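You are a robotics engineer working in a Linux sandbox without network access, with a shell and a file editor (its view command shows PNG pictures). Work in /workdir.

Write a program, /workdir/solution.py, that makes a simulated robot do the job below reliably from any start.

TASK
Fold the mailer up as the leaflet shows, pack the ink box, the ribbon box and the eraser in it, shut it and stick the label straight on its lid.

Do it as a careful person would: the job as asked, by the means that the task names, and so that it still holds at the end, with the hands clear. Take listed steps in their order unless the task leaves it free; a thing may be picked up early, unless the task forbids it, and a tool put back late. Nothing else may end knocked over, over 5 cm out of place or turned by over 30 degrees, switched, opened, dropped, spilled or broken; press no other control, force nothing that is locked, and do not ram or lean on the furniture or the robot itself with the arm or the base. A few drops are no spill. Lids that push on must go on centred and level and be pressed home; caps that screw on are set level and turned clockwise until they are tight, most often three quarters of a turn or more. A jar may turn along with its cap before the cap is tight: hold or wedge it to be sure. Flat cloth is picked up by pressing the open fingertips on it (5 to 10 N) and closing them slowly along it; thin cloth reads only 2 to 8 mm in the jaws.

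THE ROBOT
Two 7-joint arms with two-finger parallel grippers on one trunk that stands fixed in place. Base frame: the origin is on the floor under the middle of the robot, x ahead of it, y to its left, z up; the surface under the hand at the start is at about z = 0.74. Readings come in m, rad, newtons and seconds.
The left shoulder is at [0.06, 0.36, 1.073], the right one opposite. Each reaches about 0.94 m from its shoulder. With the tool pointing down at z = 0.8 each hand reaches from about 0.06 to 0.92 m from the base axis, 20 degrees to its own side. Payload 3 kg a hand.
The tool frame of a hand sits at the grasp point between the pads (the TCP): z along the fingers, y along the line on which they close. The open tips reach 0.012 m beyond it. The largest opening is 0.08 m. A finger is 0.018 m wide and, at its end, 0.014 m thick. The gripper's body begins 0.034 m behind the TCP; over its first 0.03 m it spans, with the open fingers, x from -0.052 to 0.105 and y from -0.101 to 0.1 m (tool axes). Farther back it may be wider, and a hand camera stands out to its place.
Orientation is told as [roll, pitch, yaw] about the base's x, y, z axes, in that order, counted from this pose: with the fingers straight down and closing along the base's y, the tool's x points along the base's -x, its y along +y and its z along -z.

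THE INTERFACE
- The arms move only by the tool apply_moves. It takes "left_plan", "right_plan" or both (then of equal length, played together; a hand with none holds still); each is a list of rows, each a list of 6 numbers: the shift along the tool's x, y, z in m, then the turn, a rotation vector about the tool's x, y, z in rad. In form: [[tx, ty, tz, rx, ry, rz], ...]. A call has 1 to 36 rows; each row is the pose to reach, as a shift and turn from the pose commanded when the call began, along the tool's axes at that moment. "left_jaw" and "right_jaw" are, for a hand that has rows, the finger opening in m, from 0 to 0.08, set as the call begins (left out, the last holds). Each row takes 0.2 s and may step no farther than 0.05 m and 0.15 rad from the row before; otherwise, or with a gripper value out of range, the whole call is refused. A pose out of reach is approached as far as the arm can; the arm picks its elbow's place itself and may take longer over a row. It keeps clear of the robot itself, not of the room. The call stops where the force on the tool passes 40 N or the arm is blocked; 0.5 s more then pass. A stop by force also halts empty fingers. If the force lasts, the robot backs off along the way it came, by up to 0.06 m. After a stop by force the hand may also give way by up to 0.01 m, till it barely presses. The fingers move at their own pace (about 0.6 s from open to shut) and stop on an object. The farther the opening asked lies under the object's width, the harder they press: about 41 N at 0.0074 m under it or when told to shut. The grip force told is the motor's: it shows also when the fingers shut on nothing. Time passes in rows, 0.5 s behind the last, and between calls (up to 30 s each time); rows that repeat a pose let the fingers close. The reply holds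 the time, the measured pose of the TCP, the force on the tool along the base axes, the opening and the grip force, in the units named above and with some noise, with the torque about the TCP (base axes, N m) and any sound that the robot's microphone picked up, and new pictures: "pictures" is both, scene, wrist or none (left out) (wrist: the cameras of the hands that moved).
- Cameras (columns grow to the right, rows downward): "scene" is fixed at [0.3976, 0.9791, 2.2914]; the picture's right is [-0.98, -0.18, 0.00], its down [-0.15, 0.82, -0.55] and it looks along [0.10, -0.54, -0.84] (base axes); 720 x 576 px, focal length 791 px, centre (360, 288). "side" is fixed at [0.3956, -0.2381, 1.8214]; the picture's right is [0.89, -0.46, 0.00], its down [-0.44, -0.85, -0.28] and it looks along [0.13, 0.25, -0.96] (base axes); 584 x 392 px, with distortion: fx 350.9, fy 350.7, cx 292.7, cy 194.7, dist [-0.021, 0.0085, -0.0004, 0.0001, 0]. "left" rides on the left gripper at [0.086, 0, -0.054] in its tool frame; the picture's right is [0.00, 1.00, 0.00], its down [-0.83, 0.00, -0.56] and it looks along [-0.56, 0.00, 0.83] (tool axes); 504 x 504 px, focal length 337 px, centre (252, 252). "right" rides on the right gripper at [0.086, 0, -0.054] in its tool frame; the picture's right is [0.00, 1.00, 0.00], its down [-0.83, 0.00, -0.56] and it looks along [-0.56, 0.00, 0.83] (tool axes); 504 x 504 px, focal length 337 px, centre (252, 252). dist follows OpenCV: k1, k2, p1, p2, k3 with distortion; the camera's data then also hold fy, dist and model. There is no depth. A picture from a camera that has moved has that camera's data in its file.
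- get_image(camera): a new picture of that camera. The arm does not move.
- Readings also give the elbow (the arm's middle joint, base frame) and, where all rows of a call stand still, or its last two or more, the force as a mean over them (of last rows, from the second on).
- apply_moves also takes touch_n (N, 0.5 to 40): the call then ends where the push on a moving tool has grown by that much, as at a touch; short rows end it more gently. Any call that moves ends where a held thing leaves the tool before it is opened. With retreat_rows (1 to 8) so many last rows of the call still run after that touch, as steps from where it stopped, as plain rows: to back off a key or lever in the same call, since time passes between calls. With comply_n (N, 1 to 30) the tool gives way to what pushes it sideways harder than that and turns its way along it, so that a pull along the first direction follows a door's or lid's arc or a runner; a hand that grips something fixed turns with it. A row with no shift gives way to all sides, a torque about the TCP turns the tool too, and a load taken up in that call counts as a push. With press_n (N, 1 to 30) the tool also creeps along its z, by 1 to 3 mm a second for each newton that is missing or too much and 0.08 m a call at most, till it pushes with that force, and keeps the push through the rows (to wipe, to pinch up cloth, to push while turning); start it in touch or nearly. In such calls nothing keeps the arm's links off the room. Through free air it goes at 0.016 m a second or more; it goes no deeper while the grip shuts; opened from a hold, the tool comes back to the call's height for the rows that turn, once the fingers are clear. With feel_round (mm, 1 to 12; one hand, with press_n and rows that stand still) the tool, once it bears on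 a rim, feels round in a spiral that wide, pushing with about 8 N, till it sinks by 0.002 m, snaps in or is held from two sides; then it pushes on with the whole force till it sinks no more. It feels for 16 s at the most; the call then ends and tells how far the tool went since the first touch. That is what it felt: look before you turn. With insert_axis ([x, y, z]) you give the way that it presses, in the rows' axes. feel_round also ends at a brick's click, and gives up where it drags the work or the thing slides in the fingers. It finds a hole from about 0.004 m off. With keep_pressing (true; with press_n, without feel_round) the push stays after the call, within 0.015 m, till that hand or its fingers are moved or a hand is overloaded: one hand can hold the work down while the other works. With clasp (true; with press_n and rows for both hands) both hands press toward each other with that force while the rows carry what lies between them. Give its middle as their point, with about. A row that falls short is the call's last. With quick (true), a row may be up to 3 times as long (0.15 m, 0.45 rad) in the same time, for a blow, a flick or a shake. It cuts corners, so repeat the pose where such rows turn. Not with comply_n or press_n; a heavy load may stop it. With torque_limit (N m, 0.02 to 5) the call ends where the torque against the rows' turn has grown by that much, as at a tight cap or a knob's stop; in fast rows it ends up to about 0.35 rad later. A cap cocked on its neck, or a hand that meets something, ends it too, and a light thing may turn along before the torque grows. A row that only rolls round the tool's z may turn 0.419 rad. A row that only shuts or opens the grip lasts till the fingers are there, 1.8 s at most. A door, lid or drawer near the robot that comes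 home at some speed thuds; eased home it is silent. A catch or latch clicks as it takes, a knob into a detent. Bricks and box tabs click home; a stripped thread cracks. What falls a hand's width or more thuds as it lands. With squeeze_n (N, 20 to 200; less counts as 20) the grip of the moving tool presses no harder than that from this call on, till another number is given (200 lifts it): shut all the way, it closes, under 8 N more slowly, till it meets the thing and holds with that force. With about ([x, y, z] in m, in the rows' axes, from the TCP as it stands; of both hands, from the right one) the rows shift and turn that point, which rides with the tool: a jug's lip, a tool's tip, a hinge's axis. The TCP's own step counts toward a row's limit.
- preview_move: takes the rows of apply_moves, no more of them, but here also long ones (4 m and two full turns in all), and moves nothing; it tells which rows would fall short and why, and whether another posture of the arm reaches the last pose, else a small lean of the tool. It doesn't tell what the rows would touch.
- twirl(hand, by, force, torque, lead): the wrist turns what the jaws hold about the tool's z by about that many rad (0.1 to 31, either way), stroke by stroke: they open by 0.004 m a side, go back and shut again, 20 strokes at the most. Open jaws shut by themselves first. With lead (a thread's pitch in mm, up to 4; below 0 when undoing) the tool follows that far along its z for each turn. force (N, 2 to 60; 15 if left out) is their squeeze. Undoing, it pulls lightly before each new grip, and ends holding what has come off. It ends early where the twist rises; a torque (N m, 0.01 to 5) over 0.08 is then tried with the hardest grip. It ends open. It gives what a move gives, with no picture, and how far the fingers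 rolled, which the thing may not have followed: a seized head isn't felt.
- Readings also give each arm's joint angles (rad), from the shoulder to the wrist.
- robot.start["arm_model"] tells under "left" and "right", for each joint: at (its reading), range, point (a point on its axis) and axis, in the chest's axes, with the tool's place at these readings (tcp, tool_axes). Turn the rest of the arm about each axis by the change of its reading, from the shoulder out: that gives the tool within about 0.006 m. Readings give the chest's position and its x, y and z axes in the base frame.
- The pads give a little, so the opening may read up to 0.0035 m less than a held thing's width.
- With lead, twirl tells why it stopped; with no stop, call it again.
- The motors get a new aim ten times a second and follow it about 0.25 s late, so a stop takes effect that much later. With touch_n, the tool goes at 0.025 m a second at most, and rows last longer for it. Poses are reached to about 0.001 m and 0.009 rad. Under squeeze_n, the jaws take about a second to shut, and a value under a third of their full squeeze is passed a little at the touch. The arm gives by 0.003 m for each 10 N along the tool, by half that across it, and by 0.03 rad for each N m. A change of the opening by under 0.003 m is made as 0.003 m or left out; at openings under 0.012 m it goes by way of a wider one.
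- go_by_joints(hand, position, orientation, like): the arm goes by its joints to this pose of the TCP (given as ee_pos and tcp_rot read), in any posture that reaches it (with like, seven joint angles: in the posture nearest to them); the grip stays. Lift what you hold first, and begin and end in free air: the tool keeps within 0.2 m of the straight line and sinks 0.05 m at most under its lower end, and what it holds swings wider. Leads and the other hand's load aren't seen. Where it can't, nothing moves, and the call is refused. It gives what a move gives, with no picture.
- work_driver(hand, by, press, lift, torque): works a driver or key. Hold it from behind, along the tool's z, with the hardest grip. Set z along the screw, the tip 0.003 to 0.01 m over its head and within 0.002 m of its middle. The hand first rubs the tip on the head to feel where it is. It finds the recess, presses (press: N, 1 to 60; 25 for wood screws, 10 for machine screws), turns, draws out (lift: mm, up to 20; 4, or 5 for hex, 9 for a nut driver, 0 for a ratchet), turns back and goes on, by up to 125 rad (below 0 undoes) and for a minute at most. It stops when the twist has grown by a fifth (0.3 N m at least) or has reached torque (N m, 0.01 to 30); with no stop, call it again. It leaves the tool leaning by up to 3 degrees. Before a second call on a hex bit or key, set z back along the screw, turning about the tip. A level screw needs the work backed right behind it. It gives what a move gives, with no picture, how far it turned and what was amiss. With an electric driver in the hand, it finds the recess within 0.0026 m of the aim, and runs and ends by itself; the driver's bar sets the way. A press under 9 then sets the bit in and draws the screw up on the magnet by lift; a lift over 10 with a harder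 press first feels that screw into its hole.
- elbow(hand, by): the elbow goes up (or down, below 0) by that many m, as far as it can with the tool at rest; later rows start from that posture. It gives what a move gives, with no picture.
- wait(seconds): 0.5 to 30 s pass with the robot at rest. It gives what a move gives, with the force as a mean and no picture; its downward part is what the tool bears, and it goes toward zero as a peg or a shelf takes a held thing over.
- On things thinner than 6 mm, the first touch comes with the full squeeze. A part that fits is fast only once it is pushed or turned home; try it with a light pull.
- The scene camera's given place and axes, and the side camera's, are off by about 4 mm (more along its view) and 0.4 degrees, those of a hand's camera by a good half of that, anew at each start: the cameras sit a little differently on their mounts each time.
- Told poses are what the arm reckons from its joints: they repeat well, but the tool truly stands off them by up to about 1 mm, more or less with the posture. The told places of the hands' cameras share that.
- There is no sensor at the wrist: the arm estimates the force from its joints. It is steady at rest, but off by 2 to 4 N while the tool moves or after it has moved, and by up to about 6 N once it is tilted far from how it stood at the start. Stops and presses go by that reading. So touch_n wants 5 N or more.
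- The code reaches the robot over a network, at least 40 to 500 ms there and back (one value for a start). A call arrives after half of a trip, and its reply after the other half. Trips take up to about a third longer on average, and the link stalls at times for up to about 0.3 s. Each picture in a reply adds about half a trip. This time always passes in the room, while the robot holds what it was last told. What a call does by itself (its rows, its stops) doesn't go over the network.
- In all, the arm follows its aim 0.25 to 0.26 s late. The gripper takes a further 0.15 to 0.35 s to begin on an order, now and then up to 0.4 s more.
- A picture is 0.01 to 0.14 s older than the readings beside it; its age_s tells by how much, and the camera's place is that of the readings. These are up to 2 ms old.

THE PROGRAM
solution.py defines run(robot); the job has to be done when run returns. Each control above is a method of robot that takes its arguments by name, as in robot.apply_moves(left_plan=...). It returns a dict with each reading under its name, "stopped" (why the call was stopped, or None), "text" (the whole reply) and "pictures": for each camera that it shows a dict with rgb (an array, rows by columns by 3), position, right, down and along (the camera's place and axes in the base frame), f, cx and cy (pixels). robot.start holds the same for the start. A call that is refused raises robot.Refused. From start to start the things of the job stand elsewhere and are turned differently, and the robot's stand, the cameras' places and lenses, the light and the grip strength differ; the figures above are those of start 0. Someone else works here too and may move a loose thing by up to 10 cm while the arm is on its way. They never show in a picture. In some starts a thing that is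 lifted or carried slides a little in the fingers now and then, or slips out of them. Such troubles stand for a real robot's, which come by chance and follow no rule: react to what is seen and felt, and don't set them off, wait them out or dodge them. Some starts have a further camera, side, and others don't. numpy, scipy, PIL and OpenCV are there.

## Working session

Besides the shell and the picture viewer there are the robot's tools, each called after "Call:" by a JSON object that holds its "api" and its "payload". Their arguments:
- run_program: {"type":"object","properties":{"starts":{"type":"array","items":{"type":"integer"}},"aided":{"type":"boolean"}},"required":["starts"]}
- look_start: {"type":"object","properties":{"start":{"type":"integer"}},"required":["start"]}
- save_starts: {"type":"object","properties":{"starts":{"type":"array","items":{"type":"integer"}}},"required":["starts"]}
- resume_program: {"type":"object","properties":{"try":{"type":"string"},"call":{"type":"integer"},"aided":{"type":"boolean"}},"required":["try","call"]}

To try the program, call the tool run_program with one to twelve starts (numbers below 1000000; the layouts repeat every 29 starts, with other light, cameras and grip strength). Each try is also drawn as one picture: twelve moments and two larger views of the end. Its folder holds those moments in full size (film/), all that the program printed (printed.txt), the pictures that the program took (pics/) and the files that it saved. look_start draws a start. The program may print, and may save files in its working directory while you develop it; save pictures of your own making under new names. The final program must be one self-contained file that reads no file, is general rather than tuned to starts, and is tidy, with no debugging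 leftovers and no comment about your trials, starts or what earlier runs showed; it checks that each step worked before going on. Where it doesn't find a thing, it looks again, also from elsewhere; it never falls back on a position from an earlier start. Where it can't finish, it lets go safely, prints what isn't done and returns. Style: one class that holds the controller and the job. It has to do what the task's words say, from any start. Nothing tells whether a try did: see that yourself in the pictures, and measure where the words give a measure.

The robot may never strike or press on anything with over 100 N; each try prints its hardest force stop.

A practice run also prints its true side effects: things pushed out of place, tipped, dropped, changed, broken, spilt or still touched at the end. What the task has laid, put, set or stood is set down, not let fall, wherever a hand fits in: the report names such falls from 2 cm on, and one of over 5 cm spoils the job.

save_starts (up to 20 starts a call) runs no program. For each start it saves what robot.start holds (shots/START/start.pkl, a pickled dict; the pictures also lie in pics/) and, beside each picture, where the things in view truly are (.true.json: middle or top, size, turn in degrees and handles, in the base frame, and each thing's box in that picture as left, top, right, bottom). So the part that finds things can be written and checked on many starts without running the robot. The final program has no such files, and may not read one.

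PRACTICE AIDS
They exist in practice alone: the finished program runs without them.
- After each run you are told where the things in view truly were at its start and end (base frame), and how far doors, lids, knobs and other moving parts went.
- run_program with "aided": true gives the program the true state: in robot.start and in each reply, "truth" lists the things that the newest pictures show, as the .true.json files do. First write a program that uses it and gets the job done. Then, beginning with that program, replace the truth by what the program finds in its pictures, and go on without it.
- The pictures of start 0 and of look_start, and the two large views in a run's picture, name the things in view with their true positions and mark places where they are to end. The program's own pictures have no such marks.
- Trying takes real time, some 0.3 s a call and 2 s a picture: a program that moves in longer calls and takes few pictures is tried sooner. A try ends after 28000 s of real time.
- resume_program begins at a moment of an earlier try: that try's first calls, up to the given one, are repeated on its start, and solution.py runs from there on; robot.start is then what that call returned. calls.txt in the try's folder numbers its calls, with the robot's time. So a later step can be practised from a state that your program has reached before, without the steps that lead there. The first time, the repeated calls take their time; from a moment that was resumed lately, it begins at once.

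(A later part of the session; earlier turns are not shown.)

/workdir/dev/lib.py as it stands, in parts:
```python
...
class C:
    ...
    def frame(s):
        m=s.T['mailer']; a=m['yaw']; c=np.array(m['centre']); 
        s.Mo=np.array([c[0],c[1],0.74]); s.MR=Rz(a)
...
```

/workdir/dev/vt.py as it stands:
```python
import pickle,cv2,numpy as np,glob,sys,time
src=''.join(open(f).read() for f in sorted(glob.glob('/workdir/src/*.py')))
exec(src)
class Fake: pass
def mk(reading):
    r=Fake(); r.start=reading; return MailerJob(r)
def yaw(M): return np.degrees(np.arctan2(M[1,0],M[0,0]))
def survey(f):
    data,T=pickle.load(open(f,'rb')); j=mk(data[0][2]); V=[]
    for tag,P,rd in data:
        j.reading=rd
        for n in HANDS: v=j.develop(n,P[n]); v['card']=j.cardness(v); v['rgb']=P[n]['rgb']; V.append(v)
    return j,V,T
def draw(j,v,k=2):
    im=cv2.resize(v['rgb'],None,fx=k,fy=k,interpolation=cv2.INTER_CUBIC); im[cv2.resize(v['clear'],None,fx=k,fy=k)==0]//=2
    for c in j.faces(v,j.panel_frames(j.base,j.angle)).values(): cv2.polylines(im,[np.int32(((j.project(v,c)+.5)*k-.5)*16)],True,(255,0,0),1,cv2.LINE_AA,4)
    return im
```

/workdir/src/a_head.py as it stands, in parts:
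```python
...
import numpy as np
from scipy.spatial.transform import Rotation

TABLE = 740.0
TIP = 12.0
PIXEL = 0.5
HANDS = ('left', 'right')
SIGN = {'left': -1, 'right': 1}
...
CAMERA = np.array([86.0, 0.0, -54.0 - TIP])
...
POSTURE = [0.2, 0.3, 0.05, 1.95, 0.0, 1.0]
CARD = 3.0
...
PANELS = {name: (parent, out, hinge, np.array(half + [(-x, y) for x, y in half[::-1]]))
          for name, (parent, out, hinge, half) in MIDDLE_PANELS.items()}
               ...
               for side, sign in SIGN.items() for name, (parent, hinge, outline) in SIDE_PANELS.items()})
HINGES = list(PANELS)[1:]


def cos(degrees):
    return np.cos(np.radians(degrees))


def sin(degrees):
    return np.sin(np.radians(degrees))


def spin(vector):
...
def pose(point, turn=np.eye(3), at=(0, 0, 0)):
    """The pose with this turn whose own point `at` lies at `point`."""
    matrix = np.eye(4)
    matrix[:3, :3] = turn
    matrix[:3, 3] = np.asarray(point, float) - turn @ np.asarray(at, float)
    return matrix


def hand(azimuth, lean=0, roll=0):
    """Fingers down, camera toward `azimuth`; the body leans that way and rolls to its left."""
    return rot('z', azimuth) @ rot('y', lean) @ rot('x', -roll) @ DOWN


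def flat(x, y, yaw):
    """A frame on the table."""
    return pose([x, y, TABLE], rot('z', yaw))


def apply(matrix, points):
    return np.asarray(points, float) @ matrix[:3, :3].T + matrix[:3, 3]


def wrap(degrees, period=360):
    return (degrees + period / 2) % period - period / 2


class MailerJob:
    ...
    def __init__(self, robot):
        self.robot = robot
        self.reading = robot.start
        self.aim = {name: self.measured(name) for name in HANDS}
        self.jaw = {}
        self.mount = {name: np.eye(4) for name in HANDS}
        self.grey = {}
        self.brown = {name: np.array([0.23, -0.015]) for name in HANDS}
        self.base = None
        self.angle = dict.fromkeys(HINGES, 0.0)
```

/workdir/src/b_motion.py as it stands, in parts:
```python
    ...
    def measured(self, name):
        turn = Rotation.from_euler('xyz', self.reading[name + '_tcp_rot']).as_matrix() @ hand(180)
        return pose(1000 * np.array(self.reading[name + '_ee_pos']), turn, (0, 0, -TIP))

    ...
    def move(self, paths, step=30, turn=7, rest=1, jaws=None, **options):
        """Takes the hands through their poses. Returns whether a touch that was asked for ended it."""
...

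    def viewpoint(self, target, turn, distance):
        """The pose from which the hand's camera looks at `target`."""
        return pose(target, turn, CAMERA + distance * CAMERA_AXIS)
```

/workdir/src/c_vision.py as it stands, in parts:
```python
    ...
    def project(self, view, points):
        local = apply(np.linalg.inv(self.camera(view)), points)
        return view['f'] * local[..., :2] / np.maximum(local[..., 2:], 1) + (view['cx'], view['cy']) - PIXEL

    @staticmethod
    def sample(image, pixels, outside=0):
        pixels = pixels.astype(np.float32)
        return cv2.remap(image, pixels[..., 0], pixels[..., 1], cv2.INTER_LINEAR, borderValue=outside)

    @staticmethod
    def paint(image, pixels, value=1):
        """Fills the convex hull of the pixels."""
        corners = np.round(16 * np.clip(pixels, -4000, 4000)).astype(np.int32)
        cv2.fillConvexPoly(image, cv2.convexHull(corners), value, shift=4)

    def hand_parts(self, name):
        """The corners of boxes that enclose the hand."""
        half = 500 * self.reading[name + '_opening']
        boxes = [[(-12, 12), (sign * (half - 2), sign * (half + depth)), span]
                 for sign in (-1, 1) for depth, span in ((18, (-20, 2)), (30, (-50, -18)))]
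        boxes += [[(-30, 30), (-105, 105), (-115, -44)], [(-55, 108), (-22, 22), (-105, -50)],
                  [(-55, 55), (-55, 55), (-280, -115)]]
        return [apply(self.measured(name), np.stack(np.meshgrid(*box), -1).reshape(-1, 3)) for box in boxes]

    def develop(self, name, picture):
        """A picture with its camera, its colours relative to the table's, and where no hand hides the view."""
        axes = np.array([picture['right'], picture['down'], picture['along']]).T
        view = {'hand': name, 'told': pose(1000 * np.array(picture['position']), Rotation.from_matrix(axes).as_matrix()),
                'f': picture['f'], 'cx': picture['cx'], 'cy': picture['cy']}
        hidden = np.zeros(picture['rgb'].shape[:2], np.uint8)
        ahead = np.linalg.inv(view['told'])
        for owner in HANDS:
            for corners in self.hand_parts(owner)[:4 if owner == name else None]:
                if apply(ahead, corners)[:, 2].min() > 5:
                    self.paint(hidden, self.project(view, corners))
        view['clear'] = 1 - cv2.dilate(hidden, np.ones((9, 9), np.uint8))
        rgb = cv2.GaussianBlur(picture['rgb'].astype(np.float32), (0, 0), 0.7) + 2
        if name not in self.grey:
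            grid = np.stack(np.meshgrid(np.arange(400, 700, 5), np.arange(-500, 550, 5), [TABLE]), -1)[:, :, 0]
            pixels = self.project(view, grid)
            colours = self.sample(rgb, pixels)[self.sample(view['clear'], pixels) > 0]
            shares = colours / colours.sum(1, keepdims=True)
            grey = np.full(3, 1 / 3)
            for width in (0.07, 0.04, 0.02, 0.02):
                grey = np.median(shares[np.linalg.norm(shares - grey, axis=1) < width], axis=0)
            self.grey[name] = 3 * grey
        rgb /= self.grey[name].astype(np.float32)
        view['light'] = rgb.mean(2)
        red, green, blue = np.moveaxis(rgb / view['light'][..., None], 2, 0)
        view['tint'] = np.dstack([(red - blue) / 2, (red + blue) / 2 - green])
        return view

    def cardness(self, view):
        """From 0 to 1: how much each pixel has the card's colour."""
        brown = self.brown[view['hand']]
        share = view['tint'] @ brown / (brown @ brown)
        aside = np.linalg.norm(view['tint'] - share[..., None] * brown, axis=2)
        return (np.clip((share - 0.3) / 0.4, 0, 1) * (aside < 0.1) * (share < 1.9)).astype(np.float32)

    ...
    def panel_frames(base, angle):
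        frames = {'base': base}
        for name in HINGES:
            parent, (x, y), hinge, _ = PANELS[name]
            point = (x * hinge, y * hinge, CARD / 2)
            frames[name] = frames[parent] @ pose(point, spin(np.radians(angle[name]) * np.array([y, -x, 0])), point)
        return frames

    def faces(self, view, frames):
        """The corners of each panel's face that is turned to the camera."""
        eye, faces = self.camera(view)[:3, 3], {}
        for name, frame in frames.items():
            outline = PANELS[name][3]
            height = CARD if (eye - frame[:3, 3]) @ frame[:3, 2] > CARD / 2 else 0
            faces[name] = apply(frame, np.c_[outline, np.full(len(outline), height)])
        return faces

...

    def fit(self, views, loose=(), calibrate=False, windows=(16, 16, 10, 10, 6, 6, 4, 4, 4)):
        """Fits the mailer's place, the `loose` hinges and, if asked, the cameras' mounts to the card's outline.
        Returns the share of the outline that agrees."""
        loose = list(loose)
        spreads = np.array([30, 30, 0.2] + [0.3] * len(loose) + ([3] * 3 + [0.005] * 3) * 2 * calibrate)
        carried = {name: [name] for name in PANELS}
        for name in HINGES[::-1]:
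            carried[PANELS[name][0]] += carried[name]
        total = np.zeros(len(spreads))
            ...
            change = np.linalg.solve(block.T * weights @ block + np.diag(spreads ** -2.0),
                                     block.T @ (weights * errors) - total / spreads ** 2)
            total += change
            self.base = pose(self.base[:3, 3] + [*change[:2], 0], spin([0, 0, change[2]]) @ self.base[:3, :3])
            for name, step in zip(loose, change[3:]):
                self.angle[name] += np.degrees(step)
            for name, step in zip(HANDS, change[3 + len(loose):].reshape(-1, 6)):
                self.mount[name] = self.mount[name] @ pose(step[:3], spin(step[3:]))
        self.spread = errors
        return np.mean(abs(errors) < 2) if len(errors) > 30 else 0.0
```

View /workdir/tmp/a.png

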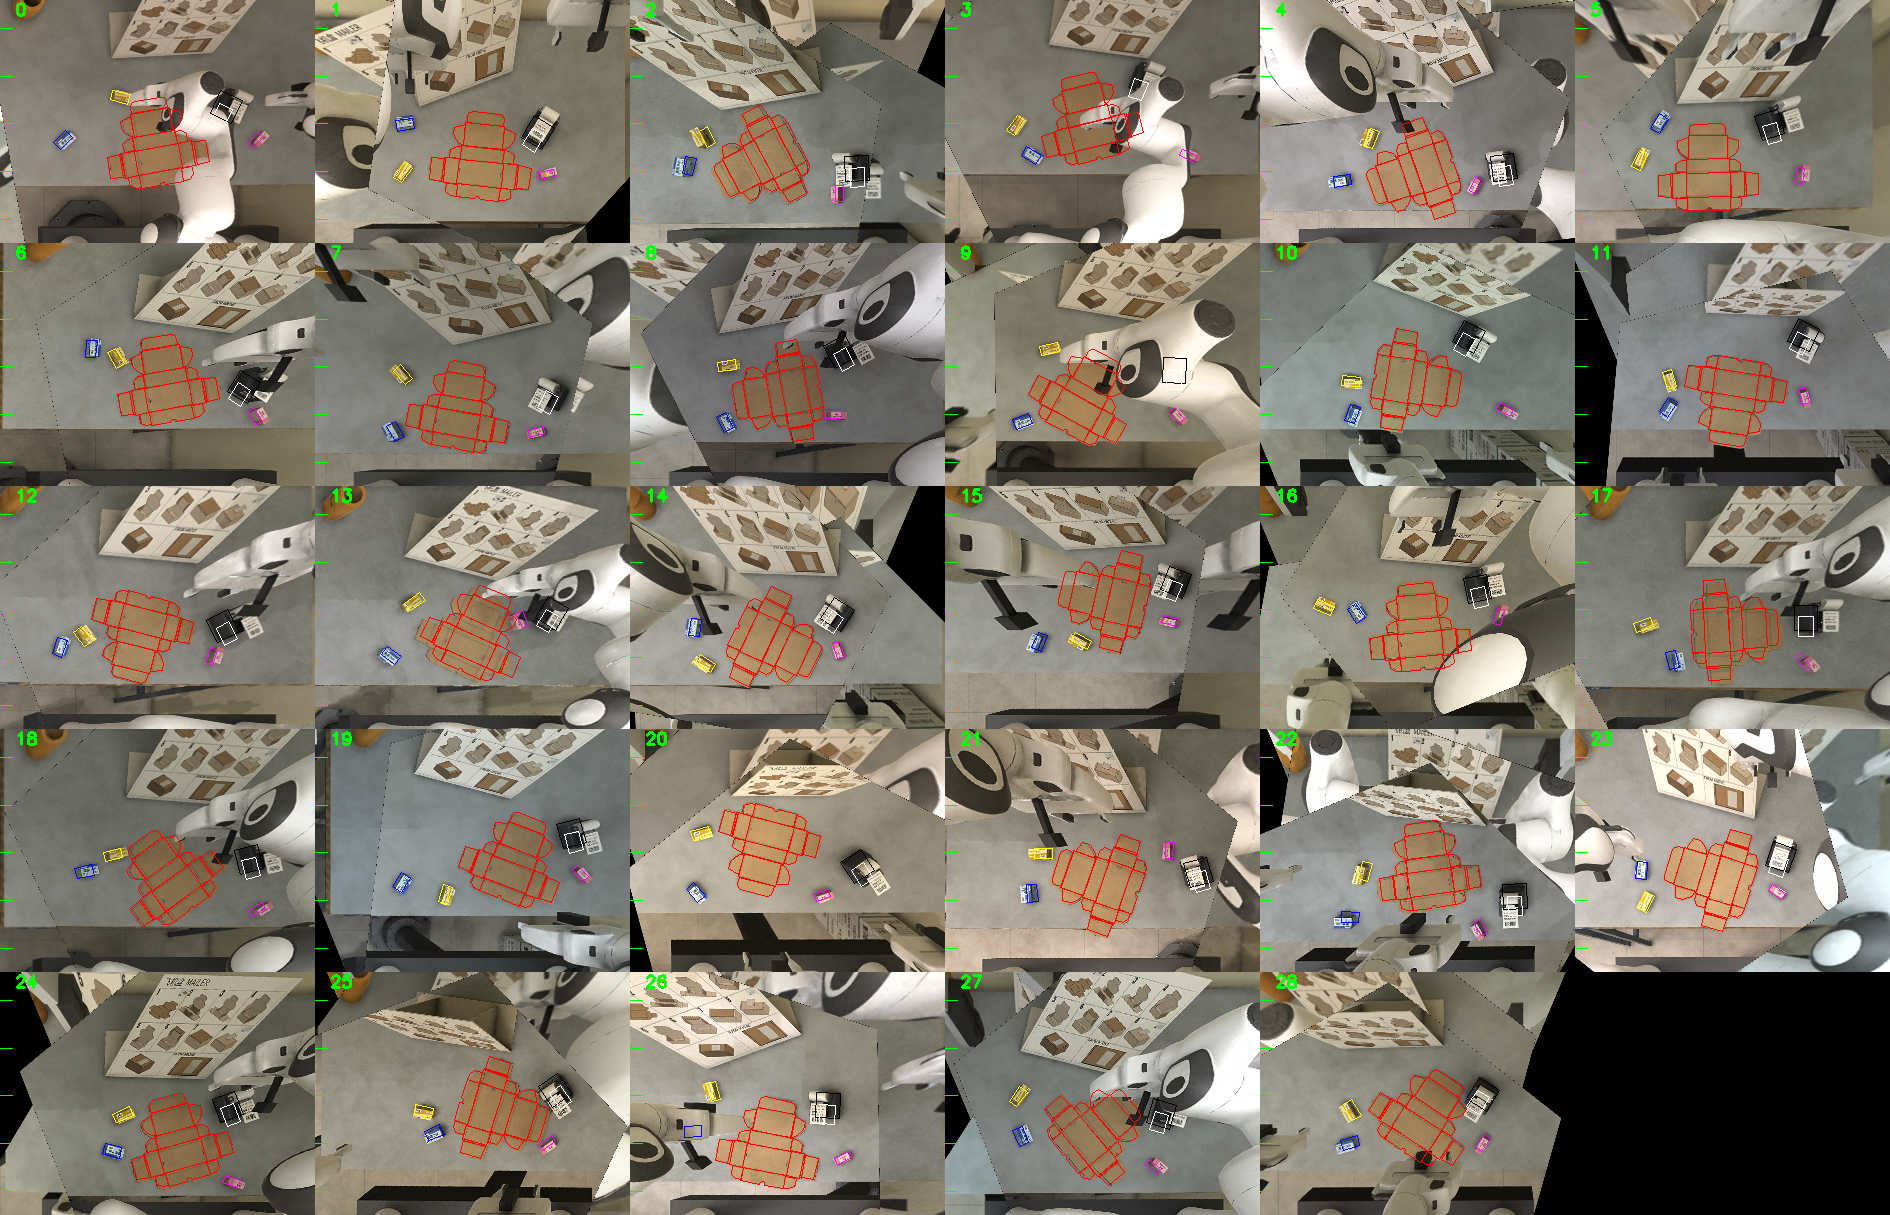

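```bash
cd /workdir; python3 - <<'E'
s=open('src/a_head.py').read()
s=s.replace('''HINGES = list(PANELS)[1:]
''','''HINGES = list(PANELS)[1:]
ITEMS = {'ink box': (72, 44, 18), 'ribbon box': (76, 40, 17), 'eraser': (66, 30, 17)}

CELL = 5
GRID = np.stack(np.meshgrid(np.arange(100, 1050, CELL), np.arange(-700, 750, CELL), [TABLE], indexing='ij'), -1)[:, :, 0]
# What the hands sweep while they fold, in the mailer's frame: near the table, and lower than an item.
WORK_ZONE = [(90, -135), (305, -50), (305, 20), (250, 200), (125, 305), (25, 315)]
LOW_ZONE = [(90, -140), (280, -50), (280, 20), (150, 200), (40, 290)]
HAND_OUTLINE = np.array([(x, y, 0) for x in (-26, 26) for y in np.linspace(-102, 102, 9)]
                        + [(x, y, 0) for x in (-53, 65, 106) for y in (-19, 19)] + [(0, -102, 0), (0, 102, 0)])
''')
s=s.replace('''def apply(matrix''','''def raised(target, height):
    return pose([0, 0, height]) @ target


def heading(matrix):
    return np.degrees(np.arctan2(matrix[1, 0], matrix[0, 0]))


def corners(*spans):
    return np.stack(np.meshgrid(*spans), -1).reshape(-1, len(spans))


def apply(matrix''')
s=s.replace('''        self.base = None
''','''        self.base = None
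        self.items = {}
        self.edge = self.room = self.footing = None
''')
open('src/a_head.py','w').write(s)
s=open('src/c_vision.py').read()
s=s.replace('''        corners = np.round(16 * np.clip(pixels, -4000, 4000)).astype(np.int32)
        cv2.fillConvexPoly(image, cv2.convexHull(corners), value, shift=4)''','''        cv2.fillConvexPoly(image, cv2.convexHull(np.round(16 * pixels.clip(-4000, 4000)).astype(np.int32)), value, shift=4)''')
s=s.replace("np.stack(np.meshgrid(*box), -1).reshape(-1, 3)","corners(*box)")
s=s.replace('''            for corners in self.hand_parts(owner)[:4 if owner == name else None]:
                if apply(ahead, corners)[:, 2].min() > 5:
                    self.paint(hidden, self.project(view, corners))''','''            for part in self.hand_parts(owner)[:4 if owner == name else None]:
                if apply(ahead, part)[:, 2].min() > 5:
                    self.paint(hidden, self.project(view, part))''')
s=s.replace('''            grid = np.stack(np.meshgrid(np.arange(400, 700, 5), np.arange(-500, 550, 5), [TABLE]), -1)[:, :, 0]
            pixels = self.project(view, grid)
''','''            pixels = self.project(view, GRID[(abs(GRID[..., 0] - 550) < 150) & (abs(GRID[..., 1]) < 500)][None])
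''')
s=s.replace('''(red + blue) / 2 - green])
        return view
''','''(red + blue) / 2 - green])
        view['card'] = self.cardness(view)
        return view

    def look(self, names=HANDS):
        """Fresh views from these hands."""
        self.reading = self.robot.apply_moves(**{name + '_plan': [[0.0] * 6] for name in names}, pictures='wrist')
        return [self.develop(name, self.reading['pictures'][name]) for name in names]
''')
a=s.index('    def faces('); b=s.index('    def fit(')
s=s[:a]+'''    @staticmethod
    def panel_corners(frames, name, height):
        outline = PANELS[name][3]
        return apply(frames[name], np.c_[outline, np.full(len(outline), height)])

    def silhouette(self, view, frames):
        mask = np.zeros_like(view['clear'])
        for name in frames:
            self.paint(mask, self.project(view, np.r_[self.panel_corners(frames, name, 0),
                                                      self.panel_corners(frames, name, CARD)]))
        return mask

    def outline_errors(self, view, frames, window):
        """Points on the model's outline, their panels, how far the card's edge is seen outside them (px),
        and how they move in that direction (px per mm)."""
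        points, normals, owners = [], [], []
        for name in frames:
            outline = self.panel_corners(frames, name, CARD / 2)
            pixels = self.project(view, outline)
            edges = np.roll(pixels, -1, 0) - pixels
            lengths = np.linalg.norm(edges, axis=1) + 1e-9
            outward = edges[:, ::-1] * [1, -1] / lengths[:, None]
            outward *= np.sign(((pixels - pixels.mean(0)) * outward).sum())
            for a, b, normal, length in zip(outline, np.roll(outline, -1, 0), outward, lengths):
                count = int(min(length, np.linalg.norm(b - a)) / 4)
                points.append(a + (np.arange(count)[:, None] + 0.5) / max(count, 1) * (b - a))
                normals += [normal] * count
                owners += [name] * count
        points, normals, owners = np.concatenate(points), np.array(normals), np.array(owners)
        pixels = self.project(view, points)
        slopes = np.stack([((self.project(view, points + 0.01 * step) - pixels) * normals).sum(1) * 100
                           for step in np.eye(3)], 1)
        thickness = abs((slopes * [frames[name][:3, 2] for name in owners]).sum(1)) * CARD / 2
        offsets = np.arange(-window, window) + 0.5
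        lines = pixels[:, None] + (thickness[:, None] + offsets)[..., None] * normals[:, None]
        expected = self.sample(self.silhouette(view, frames), lines)
        keep = ((expected == (offsets < 0)) | (abs(offsets) < 2)).all(1) & self.sample(view['clear'], lines).all(1)
        errors = self.sample(view['card'], lines).sum(1) - window
        return points[keep], owners[keep], errors[keep], slopes[keep]

'''+s[b:]
s+='''    def find_item(self, views, item):
        """The item's frame, from the outline of its colour in the view that shows it best, or None."""
        length, width, height = ITEMS[item]
        block = corners((-length / 2, length / 2), (-width / 2, width / 2), (0, height))
        directions = np.array([cos(np.arange(0, 360, 10)), sin(np.arange(0, 360, 10))])
        best, found = 0.55, None
        for view in views:
            warm, pink = np.moveaxis(view['tint'], 2, 0)
            mask = {'ink box': warm < -0.07, 'ribbon box': (warm > 0.15) & (pink < -0.12), 'eraser': pink > 0.09}[item]
            mask = cv2.morphologyEx((mask & (view['light'] > 30)) * view['clear'], cv2.MORPH_OPEN, np.ones((3, 3), np.uint8))
            _, labels, stats, _ = cv2.connectedComponentsWithStats(cv2.dilate(mask, np.ones((9, 9), np.uint8)))
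            for label in 1 + np.argsort(-stats[1:, cv2.CC_STAT_AREA])[:3]:
                blob = mask * (labels == label)
                pixels = np.argwhere(blob)[:, ::-1]
                centre = self.ground(view, pixels.mean(0), height)
                if len(pixels) < 150 or not 100 < centre[0] < 1000 or abs(centre[1]) > 700:
                    continue
                reach = pixels @ directions
                trusted = self.sample(view['clear'], (pixels[reach.argmax(0)] + 3 * directions.T)[None])[0]

                def errors(place):
                    shown = self.project(view, apply(flat(*place), block))
                    return ((shown @ directions).max(0) - reach.max(0)) * (0.05 + trusted)

                place = min((least_squares(errors, [*centre[:2], yaw], loss='soft_l1') for yaw in (0, 60, 120)),
                            key=lambda result: result.cost).x
                model, seen = np.zeros_like(mask), np.zeros_like(mask)
                self.paint(model, self.project(view, apply(flat(*place), block)))
                self.paint(seen, pixels)
                score = (model & seen).sum() / (model | seen).sum() * (0.7 + 0.3 * trusted.mean())
                if score > best:
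                    best, found = score, flat(*place)
        return found

    def ground(self, view, pixel, height):
        """Where the pixel's ray meets the level `height` above the table."""
        camera = self.camera(view)
        ray = camera[:3, :3] @ [*(pixel + PIXEL - (view['cx'], view['cy'])), view['f']]
        return camera[:3, 3] + ray * (TABLE + height - camera[2, 3]) / ray[2]

'''
open('src/c_vision.py','w').write(s)
s=open('src/a_head.py').read()
s=s.replace("from scipy.spatial","from scipy.optimize import least_squares\nfrom scipy.spatial")
open('src/a_head.py','w').write(s)
E
cat > src/d_table.py <<'E'
    # ---------------------------------------------------------------- the table

    @staticmethod
    def cells(points):
        """The map's column and row at these points."""
        return (np.asarray(points)[..., 1::-1] - GRID[0, 0, 1::-1]) / CELL

    def lookup(self, chart, points):
        column, row = np.moveaxis(np.round(self.cells(points)).astype(int), -1, 0)
        return chart[row.clip(0, chart.shape[0] - 1), column.clip(0, chart.shape[1] - 1)]

    @staticmethod
    def distances(mask):
        """The distance of each cell from the mask, negative inside it."""
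        mask = np.uint8(mask)
        return CELL * (cv2.distanceTransform(1 - mask, cv2.DIST_L2, 5) - cv2.distanceTransform(mask, cv2.DIST_L2, 5))

    def footprint(self, places):
        """The cells that the flat blank covers in any of these frames."""
        mask = np.zeros(GRID.shape[:2], np.uint8)
        for place in places:
            for name in PANELS:
                self.paint(mask, self.cells(self.panel_corners({name: place}, name, 0)))
        return mask

    def item_outline(self, item):
        length, width, _ = ITEMS[item]
        return apply(self.items[item], corners(np.linspace(-length, length, 5) / 2, np.linspace(-width, width, 3) / 2, [0]))

    def overview(self, shift=0):
        """Views of the whole table from above."""
        views = []
        for x, lean in ((400, -28), (540, -20)):
            self.travel({name: pose([x, shift - 220 * SIGN[name], 1250], hand(180, lean), CAMERA) for name in HANDS},
                        jaws=dict.fromkeys(HANDS, 80))
            views += self.look()
        return views

    def find_blank(self, views):
        """Locates the flat blank anywhere on the table."""
        pixels = [self.project(view, GRID) for view in views]
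        seen = sum(self.sample(view['clear'], at) for view, at in zip(views, pixels))
        card = sum(self.sample((2 * view['card'] - 1) * view['clear'], at) for view, at in zip(views, pixels))
        card = (card / np.maximum(seen, 1)).astype(np.float32)
        best, middle = -np.inf, 56
        for yaw in range(0, 360, 4):
            template = self.footprint([flat(*GRID[middle, middle, :2], yaw)])[:2 * middle + 1, :2 * middle + 1]
            score = cv2.filter2D(card, -1, template / template.sum(), borderType=cv2.BORDER_CONSTANT)
            if score.max() > best:
                best, self.base = score.max(), flat(*GRID.reshape(-1, 3)[score.argmax(), :2], yaw)
        if best < 0.5:
            return False
        for name in HANDS:
            own = [view for view in views if view['hand'] == name]
            frames = self.panel_frames(self.base, self.angle)
            tints = np.concatenate([view['tint'][cv2.erode(self.silhouette(view, frames) & view['clear'],
                                                           np.ones((15, 15), np.uint8)) > 0] for view in own])
            if len(tints) > 500:
                self.brown[name] = np.median(tints, axis=0)
            for view in own:
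                view['card'] = self.cardness(view)
        self.fit(views, windows=(12, 12, 8, 8))
        return True

    def chart(self, views):
        """Maps the table's near edge, the distance from things that must not be touched, and the distance
        from where the table is not free."""
        bare = np.zeros(GRID.shape[:2], np.uint8)
        for view in views:
            neutral = np.linalg.norm(cv2.blur(view['tint'], (5, 5)), axis=2) < 0.04
            light = view['light'] / np.median(view['light'][neutral & (view['clear'] > 0)])
            mask = np.uint8(neutral & (light > 0.55) & (light < 1.35)) & view['clear']
            bare |= self.sample(cv2.morphologyEx(mask, cv2.MORPH_OPEN, np.ones((9, 9), np.uint8)), self.project(view, GRID))
        loose = self.footprint([self.base])
        for item in self.items:
            self.paint(loose, self.cells(self.item_outline(item)))
        free = bare | cv2.dilate(loose, np.ones((7, 7), np.uint8))
        share = free[:, abs(GRID[0, :, 1]) < 450].mean(1) - 0.65
        first = np.cumsum(share[GRID[:, 0, 0] < 550][::-1])[::-1].argmax()
        self.edge = GRID[first, 0, 0]
        free[:first + 2] = 1
        blocked = cv2.morphologyEx(1 - free, cv2.MORPH_OPEN, np.ones((4, 4), np.uint8))
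        _, regions = cv2.connectedComponents(1 - blocked, connectivity=4)
        blocked = regions != self.lookup(regions, self.base[:3, 3])
        blocked[GRID[..., 0] < 150] = True
        self.room = self.distances(blocked)
        self.footing = self.distances(blocked | (GRID[..., 0] < self.edge))

    def survey(self):
        """Finds the flat blank, the items and the free table; looks from elsewhere if one is missing."""
        for shift in (0, 90, -90):
            views = self.overview(shift)
            found = {item: self.find_item(views, item) for item in ITEMS}
            if self.find_blank(views) and all(place is not None for place in found.values()):
                self.items = found
                return self.chart(views)
        raise RuntimeError('the blank and the three items were not all found')

    def rim(self, places):
        """Points along the flat blank's edge for each of the places (x, y, yaw)."""
        contour = max(cv2.findContours(self.footprint([flat(500, 0, 0)]), cv2.RETR_EXTERNAL, cv2.CHAIN_APPROX_NONE)[0],
                      key=len)[::3, 0]
        return self.spread(GRID[contour[:, 1], contour[:, 0], :2] - (500, 0), places)

    @staticmethod
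    def spread(points, places):
        """The mailer's points (x, y) in the world for each of the places (x, y, yaw)."""
        x, y, yaw = np.moveaxis(np.asarray(places, float)[..., None], -2, 0)
        u, v = np.transpose(points)
        return np.stack([x + u * cos(yaw) - v * sin(yaw), y + u * sin(yaw) + v * cos(yaw)], -1)

    def work_place(self):
        """Where to fold: lid away from the robot, the hands' sweep clear, the front wall on the table."""
        places = corners(np.arange(330, 600, 5), np.arange(-40, 180, 5), [-90])
        zone = np.array(WORK_ZONE + [(-x, y) for x, y in WORK_ZONE[::-1]])
        zone = np.linspace(zone, np.roll(zone, 1, 0), 12).reshape(-1, 2)
        clearance = self.lookup(self.room, self.spread(zone, places)).min(1)
        cost = (np.maximum(15 - clearance, 0) / 2) ** 2 + (np.maximum(self.edge + 140 - places[:, 0], 0) / 3) ** 2
        cost += (((places[:, :2] - (470, 20)) / (25, 40)) ** 2).sum(1)
        return places[cost.argmin()].astype(float)

    def route(self, goal):
        """Places that take the blank to the goal: slide, turn about its middle, slide."""
        middle = [(0, 45)]
        start = np.array([*self.base[:2, 3], heading(self.base)])
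        ends = self.spread(middle, [start, goal])[:, 0]
        pivots = np.r_[ends, corners(np.arange(self.edge + 90, 720, 20), np.arange(-160, 280, 20))]
        short = wrap(goal[2] - start[2])
        best, lowest = None, np.inf
        for turn in (short, short - 360 * np.sign(short)):
            steps = np.linspace(0, 1, 2 + int(abs(turn) / 5))
            yaws = start[2] + turn * np.r_[np.zeros(12), steps, np.ones(12)]
            centres = np.concatenate([np.linspace(ends[0], pivots, 12, endpoint=False), [pivots] * len(steps),
                                      np.linspace(pivots, ends[1], 13)[1:]]).swapaxes(0, 1)
            routes = np.dstack([centres - self.spread(middle, np.c_[0 * yaws, 0 * yaws, yaws])[:, 0],
                                np.broadcast_to(yaws, centres.shape[:2])])
            clearance = self.lookup(self.room, self.rim(routes)).min(2)
            cost = (np.maximum(25 - clearance, 0) ** 2).sum(1) + 2 * abs(turn)
            cost += np.linalg.norm(np.diff(centres, axis=1), axis=2).sum(1)
            if cost.min() < lowest:
                best, lowest = routes[cost.argmin()], cost.min()
        moving = np.r_[True, abs(np.diff(best, axis=0)).max(1) > 1e-6]
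        return best[moving]

    def swept(self, route):
        """The distance from all that the blank and the fingers will pass over."""
        mask = self.footprint([flat(*place) for place in route])
        self.paint(mask, self.cells(self.spread(LOW_ZONE + [(-x, y) for x, y in LOW_ZONE], route[-1])))
        return self.distances(mask)

    def comfort(self, name, target):
        """How far (mm or degrees) a pose with the fingers down is from the limits of reach and of the wrist."""
        offset = target[:2, 3] - (60, -360 * SIGN[name])
        twist = self.twist(name, target) + SIGN[name] * np.degrees(np.arctan2(offset[1], offset[0]))
        return min(795 - np.linalg.norm(offset), 290 - twist, twist)

    def clearance(self, target):
        return self.lookup(self.room, apply(target, HAND_OUTLINE)).min()

    def pins(self, route):
        """Fingertip poses in two opposite corners between ear and side flap, and how many places of the route
        they can take the blank through."""
        frames = [flat(*place) for place in route]
        options = []
        for across, along in ((1, 1), (1, -1), (-1, 1), (-1, -1)):
            choices = {}
            for name in HANDS:
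                corner = SIGN[name] * np.array([across, along, 0])
                choices[name] = []
                for azimuth in (0, 90, 180, 270):
                    half = (14, 9, 0) if azimuth % 180 else (9, 14, 0)
                    pin = pose(corner * (np.array([137, 53.5, 0]) + half) + (0, 0, 1.6), hand(azimuth))
                    path = [frame @ pin for frame in frames]
                    margins = [min(self.clearance(target), self.comfort(name, target),
                                   -SIGN[name] * (target[1, 3] - frame[1, 3]) - 20) for target, frame in zip(path, frames)]
                    margins = np.minimum.accumulate(margins)
                    jumps = abs(np.diff([self.twist(name, target) for target in path], prepend=self.twist(name, path[0])))
                    margins[np.cumsum(jumps > 90) > 0] = -1
                    choices[name].append((margins, pin, corner))
            for left in choices['left']:
                for right in choices['right']:
                    count = int((np.minimum(left[0], right[0]) > 0).sum())
                    ease = min(left[0][max(count - 1, 0)], 40) + min(right[0][max(count - 1, 0)], 40)
                    twists = [abs(self.twist(name, frames[count // 2] @ choice[1]) - 150)
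                              for name, choice in zip(HANDS, (left, right))]
                    options.append((count + ease / 10 - sum(twists) / 200, count, {'left': left[1:], 'right': right[1:]}))
        return max((option for option in options if option[1] > 1), key=lambda option: option[0], default=(0, 0, None))[1:]

    def slide_blank(self, route):
        """Cages the blank between two shut fingertips and takes it along the route as far as the arms allow."""
        count, pins = self.pins(route)
        if not count:
            raise RuntimeError('no room to take hold of the blank')
        outside = {name: pose(corner * 9) @ pin for name, (pin, corner) in pins.items()}
        self.travel({name: self.base @ raised(outside[name], 90) for name in HANDS}, jaws=dict.fromkeys(HANDS, 0))
        expected = self.base
        if self.fit(self.look()) < 0.4 or np.linalg.norm((self.base - expected)[:2, 3]) > 15:
            return
        self.settle({name: self.base @ raised(outside[name], 6) for name in HANDS})
        self.move({name: [self.base @ outside[name]] for name in HANDS}, step=1)
        self.move({name: [self.base @ pin] for name, (pin, _) in pins.items()}, step=4)
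        frames = [flat(*place) for place in route[1:count]]
        self.move({name: [frame @ pin for frame in frames] for name, (pin, _) in pins.items()}, step=12, turn=3, rest=2)
        self.move({name: [frames[-1] @ outside[name], frames[-1] @ raised(outside[name], 10)] for name in HANDS}, step=6)

    # ---------------------------------------------------------------- the items

    def grip_pose(self, name, item, height, lengthwise):
        """The roomiest way to take the item, and the opening that it will read."""
        length, width, _ = ITEMS[item]
        others = [self.item_outline(other) for other in self.items if other != item]
        options = []
        for azimuth in (0, 180, 90, 270)[:4 if lengthwise and length < 70 else 2]:
            span = length if azimuth % 180 else width
            for shift in (0, -12, 12)[:1 if azimuth % 180 else 3]:
                target = self.items[item] @ pose([shift, 0, height], hand(azimuth))
                fingers = apply(target, corners((-9, 9), np.array([-1, 1]) * (min(span + 22, 80) / 2 + 14), [0]))
                gap = min([np.linalg.norm((fingers[:, None] - other)[..., :2], axis=2).min() for other in others] + [99])
                margin = min(self.clearance(target), self.comfort(name, target), gap - 8, 20)
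                options.append((margin - abs(shift) / 3 - 6 * (span == length) - abs(self.twist(name, target) - 150) / 60,
                                target, span))
        return max(options, key=lambda option: option[0])[1:]

    def pick(self, name, item, height, lengthwise=False):
        """Takes the item with the fingertips `height` above its bottom. Returns the hand's pose in the item's
        frame, or None if the item isn't where it was seen."""
        for _ in range(3):
            target, span = self.grip_pose(name, item, height, lengthwise)
            self.travel({name: raised(target, 85)}, jaws={name: 80})
            expected, found = self.items[item], self.find_item(self.look([name]), item)
            if found is None:
                return None
            self.items[item] = found
            if np.linalg.norm((found - expected)[:2, 3]) < 20:
                break
        target, span = self.grip_pose(name, item, height, lengthwise)
        if abs(wrap(heading(target) - heading(self.aim[name]))) > 20:
            self.travel({name: raised(target, 85)})
        self.settle({name: raised(target, 25)}, jaws={name: min(span + 22, 80)})
        if self.move({name: [target]}, step=5, touch_n=7):
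            return None
        self.move({name: [target]}, rest=5, jaws={name: 0})
        return np.linalg.inv(self.items[item]) @ target if self.holds(name, span) else None

    def holds(self, name, span):
        return abs(1000 * self.reading[name + '_opening'] - span) < 7

    def let_go(self, name, play=12):
        """Opens the jaws a little and lifts the hand off."""
        self.move({name: [self.aim[name]]}, rest=4, jaws={name: min(round(1000 * self.reading[name + '_opening']) + play, 80)})
        self.move({name: [raised(self.aim[name], 70)]}, step=20)

    def park(self, item, swept):
        """Sets an item down where nothing will pass."""
        name = 'left' if self.items[item][1, 3] > self.base[1, 3] else 'right'
        self.withdraw([other for other in HANDS if other != name])
        grip = self.pick(name, item, 5, lengthwise=True)
        if grip is not None:
            here = self.aim[name]
            spots = GRID[::2, ::2].reshape(-1, 3)
            radius = np.linalg.norm(spots[:, :2] - (60, -360 * SIGN[name]), axis=1)
            cost = np.linalg.norm(spots[:, :2] - here[:2, 3], axis=1) + 2 * np.maximum(abs(radius - 500) - 130, 0)
            cost += 40 * np.maximum(60 - self.lookup(swept, spots), 0) + 40 * np.maximum(65 - self.lookup(self.footing, spots), 0)
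            for other in self.items.keys() - {item}:
                cost += 40 * np.maximum(105 - np.linalg.norm(spots[:, :2] - self.items[other][:2, 3], axis=1), 0)
            outline = apply(here, HAND_OUTLINE) - here[:3, 3]
            cost += 20 * np.maximum(20 - self.lookup(self.room, spots[:, None] + outline).min(1), 0)
            ways = np.linspace(here[:3, 3], spots, 10)[1:, :, None]
            blocked = self.lookup(self.room, ways + outline).min((0, 2)) < 0
            best = (cost + 150 * blocked).argmin()
            there = pose([*spots[best, :2], here[2, 3]], here[:3, :3])
            lift = 90 if blocked[best] else 26
            self.move({name: [raised(here, lift), raised(there, lift), raised(there, 8)]}, step=20)
            self.move({name: [raised(there, 0.5)]}, step=3, touch_n=6)
            self.items[item] = there @ np.linalg.inv(grip)
        self.let_go(name)

    def make_room(self):
        """Clears the items away and brings the blank to the place for folding."""
        goal = None
        for _ in range(10):
            self.survey()
            wanted = self.work_place()
            if goal is None or abs(wanted - goal).max() > 30:
                goal = wanted
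            arrived = abs(self.base[:2, 3] - goal[:2]).max() < 10 and abs(wrap(heading(self.base) - goal[2])) < 3
            route = self.route(goal)
            swept = self.swept(route)
            crowding = [item for item in ITEMS if self.lookup(swept, self.item_outline(item)).min() < (0 if arrived else 12)]
            if arrived and not crowding:
                return
            try:
                for item in crowding:
                    self.park(item, swept)
                if not crowding:
                    self.slide_blank(route)
            except RuntimeError as trouble:
                self.recover(trouble)
        raise RuntimeError('the blank could not be brought to a clear place')

E
python3 - <<'E'
s=open('/workdir/src/b_motion.py').read()
s=s.replace('''    def viewpoint(''','''    def settle(self, targets, **options):
        """Moves through free air and takes up what the hands stand off their aim."""
        self.move({name: [target] for name, target in targets.items()}, step=20, rest=2, **options)
        for name in targets:
            if np.linalg.norm((self.measured(name) - self.aim[name])[:3, 3]) < 3:
                self.aim[name] = self.measured(name)

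    @staticmethod
    def twist(name, target):
        """The hand's heading, counted outward from straight ahead, in the range that its wrist can turn through."""
        side = np.cross(target[:3, 1], [0, 0, -1])
        return wrap(-SIGN[name] * np.degrees(np.arctan2(side[1], side[0])) - 125) + 125

    def travel(self, targets, height=0, **options):
        """Goes up, across and down; turns the way round that the wrist allows."""
        paths = {}
        for name, target in targets.items():
            start = self.aim[name]
            far = np.linalg.norm((target - start)[:2, 3]) > 25 or abs(self.twist(name, target) - self.twist(name, start)) > 20
            level = max(start[2, 3], target[2, 3], TABLE + max(height, 110) * far)
            first, last = raised(start, level - start[2, 3]), raised(target, level - target[2, 3])
            turn = first[:3, :3] @ (Rotation.from_matrix(first[:3, :3].T @ last[:3, :3]) ** 0.5).as_matrix()
            if abs(self.twist(name, target) - self.twist(name, start)) > 140:
                turn = hand(-SIGN[name] * (self.twist(name, target) + self.twist(name, start)) / 2)
            paths[name] = [first, pose((first + last)[:3, 3] / 2, turn), last, target]
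        self.move(paths, step=40, turn=8, **options)

    def withdraw(self, names=HANDS, **options):
        """Takes the hands out of the way, and back to the usual posture if a wrist has flipped."""
        self.travel({name: pose([480, -380 * SIGN[name], 1040], hand(180)) for name in names}, **options)
        for name in names:
            joints = self.reading[name + '_joint angles']
            if abs(joints[4]) > 1.2 or abs(joints[6]) > 1.5:
                self.repose(name, self.aim[name], POSTURE + [0.2])

    def repose(self, name, target, like):
        angles = Rotation.from_matrix(target[:3, :3] @ hand(180).T).as_euler('xyz')
        self.reading = self.robot.go_by_joints(hand=name, position=(apply(target, (0, 0, -TIP)) / 1000).tolist(),
                                               orientation=angles.tolist(), like=like)
        self.aim[name] = self.measured(name)

    def recover(self, trouble):
        """Lets go and lifts both hands after a step has failed."""
        print('starting over after:', trouble)
        self.aim = {name: self.measured(name) for name in HANDS}
        for name in HANDS:
            if self.aim[name][2, 3] < TABLE + 150:
                self.let_go(name, 20)

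    def viewpoint(''')
open('/workdir/src/b_motion.py','w').write(s)
s=open('/workdir/src/c_vision.py').read()
s=s.replace("self.spread = errors\n        ","")
open('/workdir/src/c_vision.py','w').write(s)
s=open('/workdir/dev/vt.py').read()
s=s.replace("for c in j.faces(v,j.panel_frames(j.base,j.angle)).values():","F=j.panel_frames(j.base,j.angle)\n    for c in [j.panel_corners(F,n,1.5) for n in F]:")
s+='''
def chartpic(j,V,route=None,k=1):
    im=np.zeros((*GRID.shape[:2],3),'u1')
    for v in V[::-1]:
        px=j.project(v,GRID); m=j.sample(v['clear'],px)>0; im[m]=j.sample(v['rgb'],px)[m]
    im[j.room<0]=im[j.room<0]//2+np.uint8([100,0,0]); im[int((j.edge-100)/5)]=(0,255,0)
    if route is not None:
        sw=j.swept(route); im[(sw>0)&(sw<8)]=(255,255,0); f=j.footprint([flat(*route[-1])]); im[f>cv2.erode(f,np.ones((3,3),'u1'))]=(0,255,255)
    for it in j.items:
        for c,r in np.int32(np.round(j.cells(j.item_outline(it)))): im[r,c]=0
    return cv2.resize(np.ascontiguousarray(im[::-1,::-1]),None,fx=k,fy=k,interpolation=cv2.INTER_NEAREST)
'''
open('/workdir/dev/vt.py','w').write(s)
E
cat > tmp/t.py <<'E'
exec(open('/workdir/dev/vt.py').read())
np.set_printoptions(precision=1,suppress=True,linewidth=150); ims=[]
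for f in sorted(glob.glob('runs/078*/survey.pkl')):
    j,V,T=survey(f); V=V[:4]; t=time.time()
    j.items={i:j.find_item(V,i) for i in ITEMS}; print('t',time.time()-t)
    for i,p in j.items.items(): print(i,p[:2,3]-np.array(T[i]['centre'][:2])*1e3,round(wrap(heading(p)-T[i]['yaw'],180),1))
    print(j.find_blank(V),j.base[:2,3],heading(j.base),time.time()-t); j.chart(V); g=j.work_place(); r=j.route(g); print(j.edge,g,len(r),time.time()-t)
    c,p=j.pins(r); print(c,{n:(heading(a),b) for n,(a,b) in p.items()},time.time()-t)
    ims.append(chartpic(j,V,r,2.5))
cv2.imwrite('tmp/a.png',np.hstack(ims)[:,:,::-1])
E
python3 tmp/t.py
```

```text
t 0.5203211307525635
ink box [-0.8  0.5] 3.2
ribbon box [ 0.3 -1.8] 2.4
eraser [ 5.3 -0.6] 0.8
True [546.1  73.2] 170.75737718075368 1.3768689632415771
340.0 [480.  70. -90.] 33 1.9816615581512451
33 {'left': (np.float64(-90.00000000000001), array([-1, -1,  0])), 'right': (np.float64(0.0), array([1, 1, 0]))} 2.1463661193847656
t 0.7956769466400146
ink box [-0.  -3.6] -0.6
ribbon box [-3.1 -4.5] 4.3
eraser [-3.8 -4.3] -7.6
True [676.9  72.5] 74.85351550205954 1.7440776824951172
345.0 [485.  75. -90.] 46 2.273264169692993
31 {'left': (np.float64(180.0), array([1, 1, 0])), 'right': (np.float64(180.0), array([-1, -1,  0]))} 2.507301092147827
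```

View /workdir/tmp/a.png

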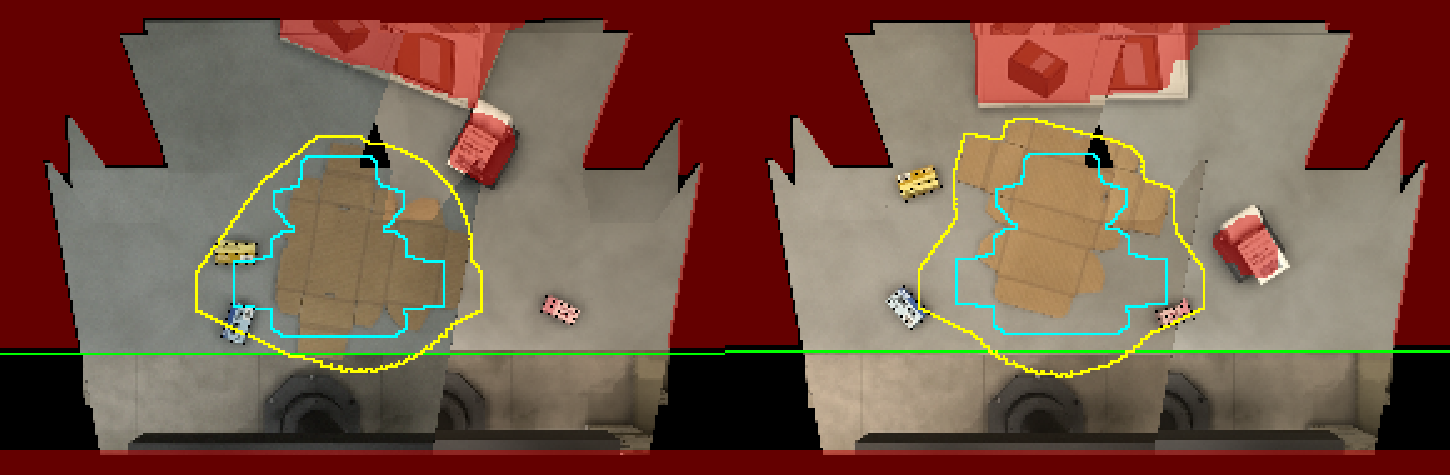

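```bash
cd /workdir; python3 - <<'E'
s=open('src/d_table.py').read()
s=s.replace('''            mask = np.uint8(neutral & (light > 0.55) & (light < 1.35)) & view['clear']
            bare |= self.sample(cv2.morphologyEx(mask, cv2.MORPH_OPEN, np.ones((9, 9), np.uint8)), self.project(view, GRID))
''','''            even = cv2.morphologyEx(np.log(light), cv2.MORPH_GRADIENT, np.ones((3, 3), np.uint8)) < 0.12
            mask = np.uint8(neutral & even & (light > 0.5) & (light < 1.4)) & view['clear']
            _, labels, stats, _ = cv2.connectedComponentsWithStats(cv2.erode(mask, np.ones((5, 5), np.uint8)), connectivity=4)
            mask = np.uint8((stats[:, cv2.CC_STAT_AREA] > 2500)[labels] & (labels > 0))
            bare |= self.sample(cv2.dilate(mask, np.ones((7, 7), np.uint8)), self.project(view, GRID))
''')
s=s.replace('''        for x, lean in ((400, -28), (540, -20)):
            self.travel({name: pose([x, shift - 220 * SIGN[name], 1250]''','''        for x, y, lean in ((400, 280, -28), (540, 150, -20)):
            self.travel({name: pose([x, shift - y * SIGN[name], 1250]''')
open('src/d_table.py','w').write(s)
E
cat >> tmp/t.py <<'E'
crops=[]
for f in sorted(glob.glob('runs/078*/survey.pkl')):
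    j,V,T=survey(f)
    for i in ITEMS:
        for v in V:
            p=j.find_item([v],i)
            if p is None: continue
            l,w,h=ITEMS[i]; px=j.project(v,apply(p,corners((-l/2,l/2),(-w/2,w/2),(0,h)))); c=px.mean(0); k=110/np.ptp(px,axis=0).max()
            M=np.array([[k,0,72-k*c[0]],[0,k,72-k*c[1]]]); im=cv2.warpAffine(v['rgb'],M,(144,144),flags=cv2.INTER_CUBIC)
            cv2.polylines(im,[cv2.convexHull(np.int32(px*k+M[:,2]))],True,(0,255,0)); cv2.putText(im,'%.1f'%wrap(heading(p)-T[i]['yaw'],180),(2,12),0,.45,(255,255,255)); crops.append(im)
crops+=[0*im]*(-len(crops)%10)
a=np.hstack(ims); b=np.vstack([np.hstack(crops[i:i+10]) for i in range(0,len(crops),10)])
cv2.imwrite('tmp/a.png',np.vstack([a[:,:1440],b])[:,:,::-1])
E
python3 tmp/t.py >/dev/null
```

```text
(no output)
```

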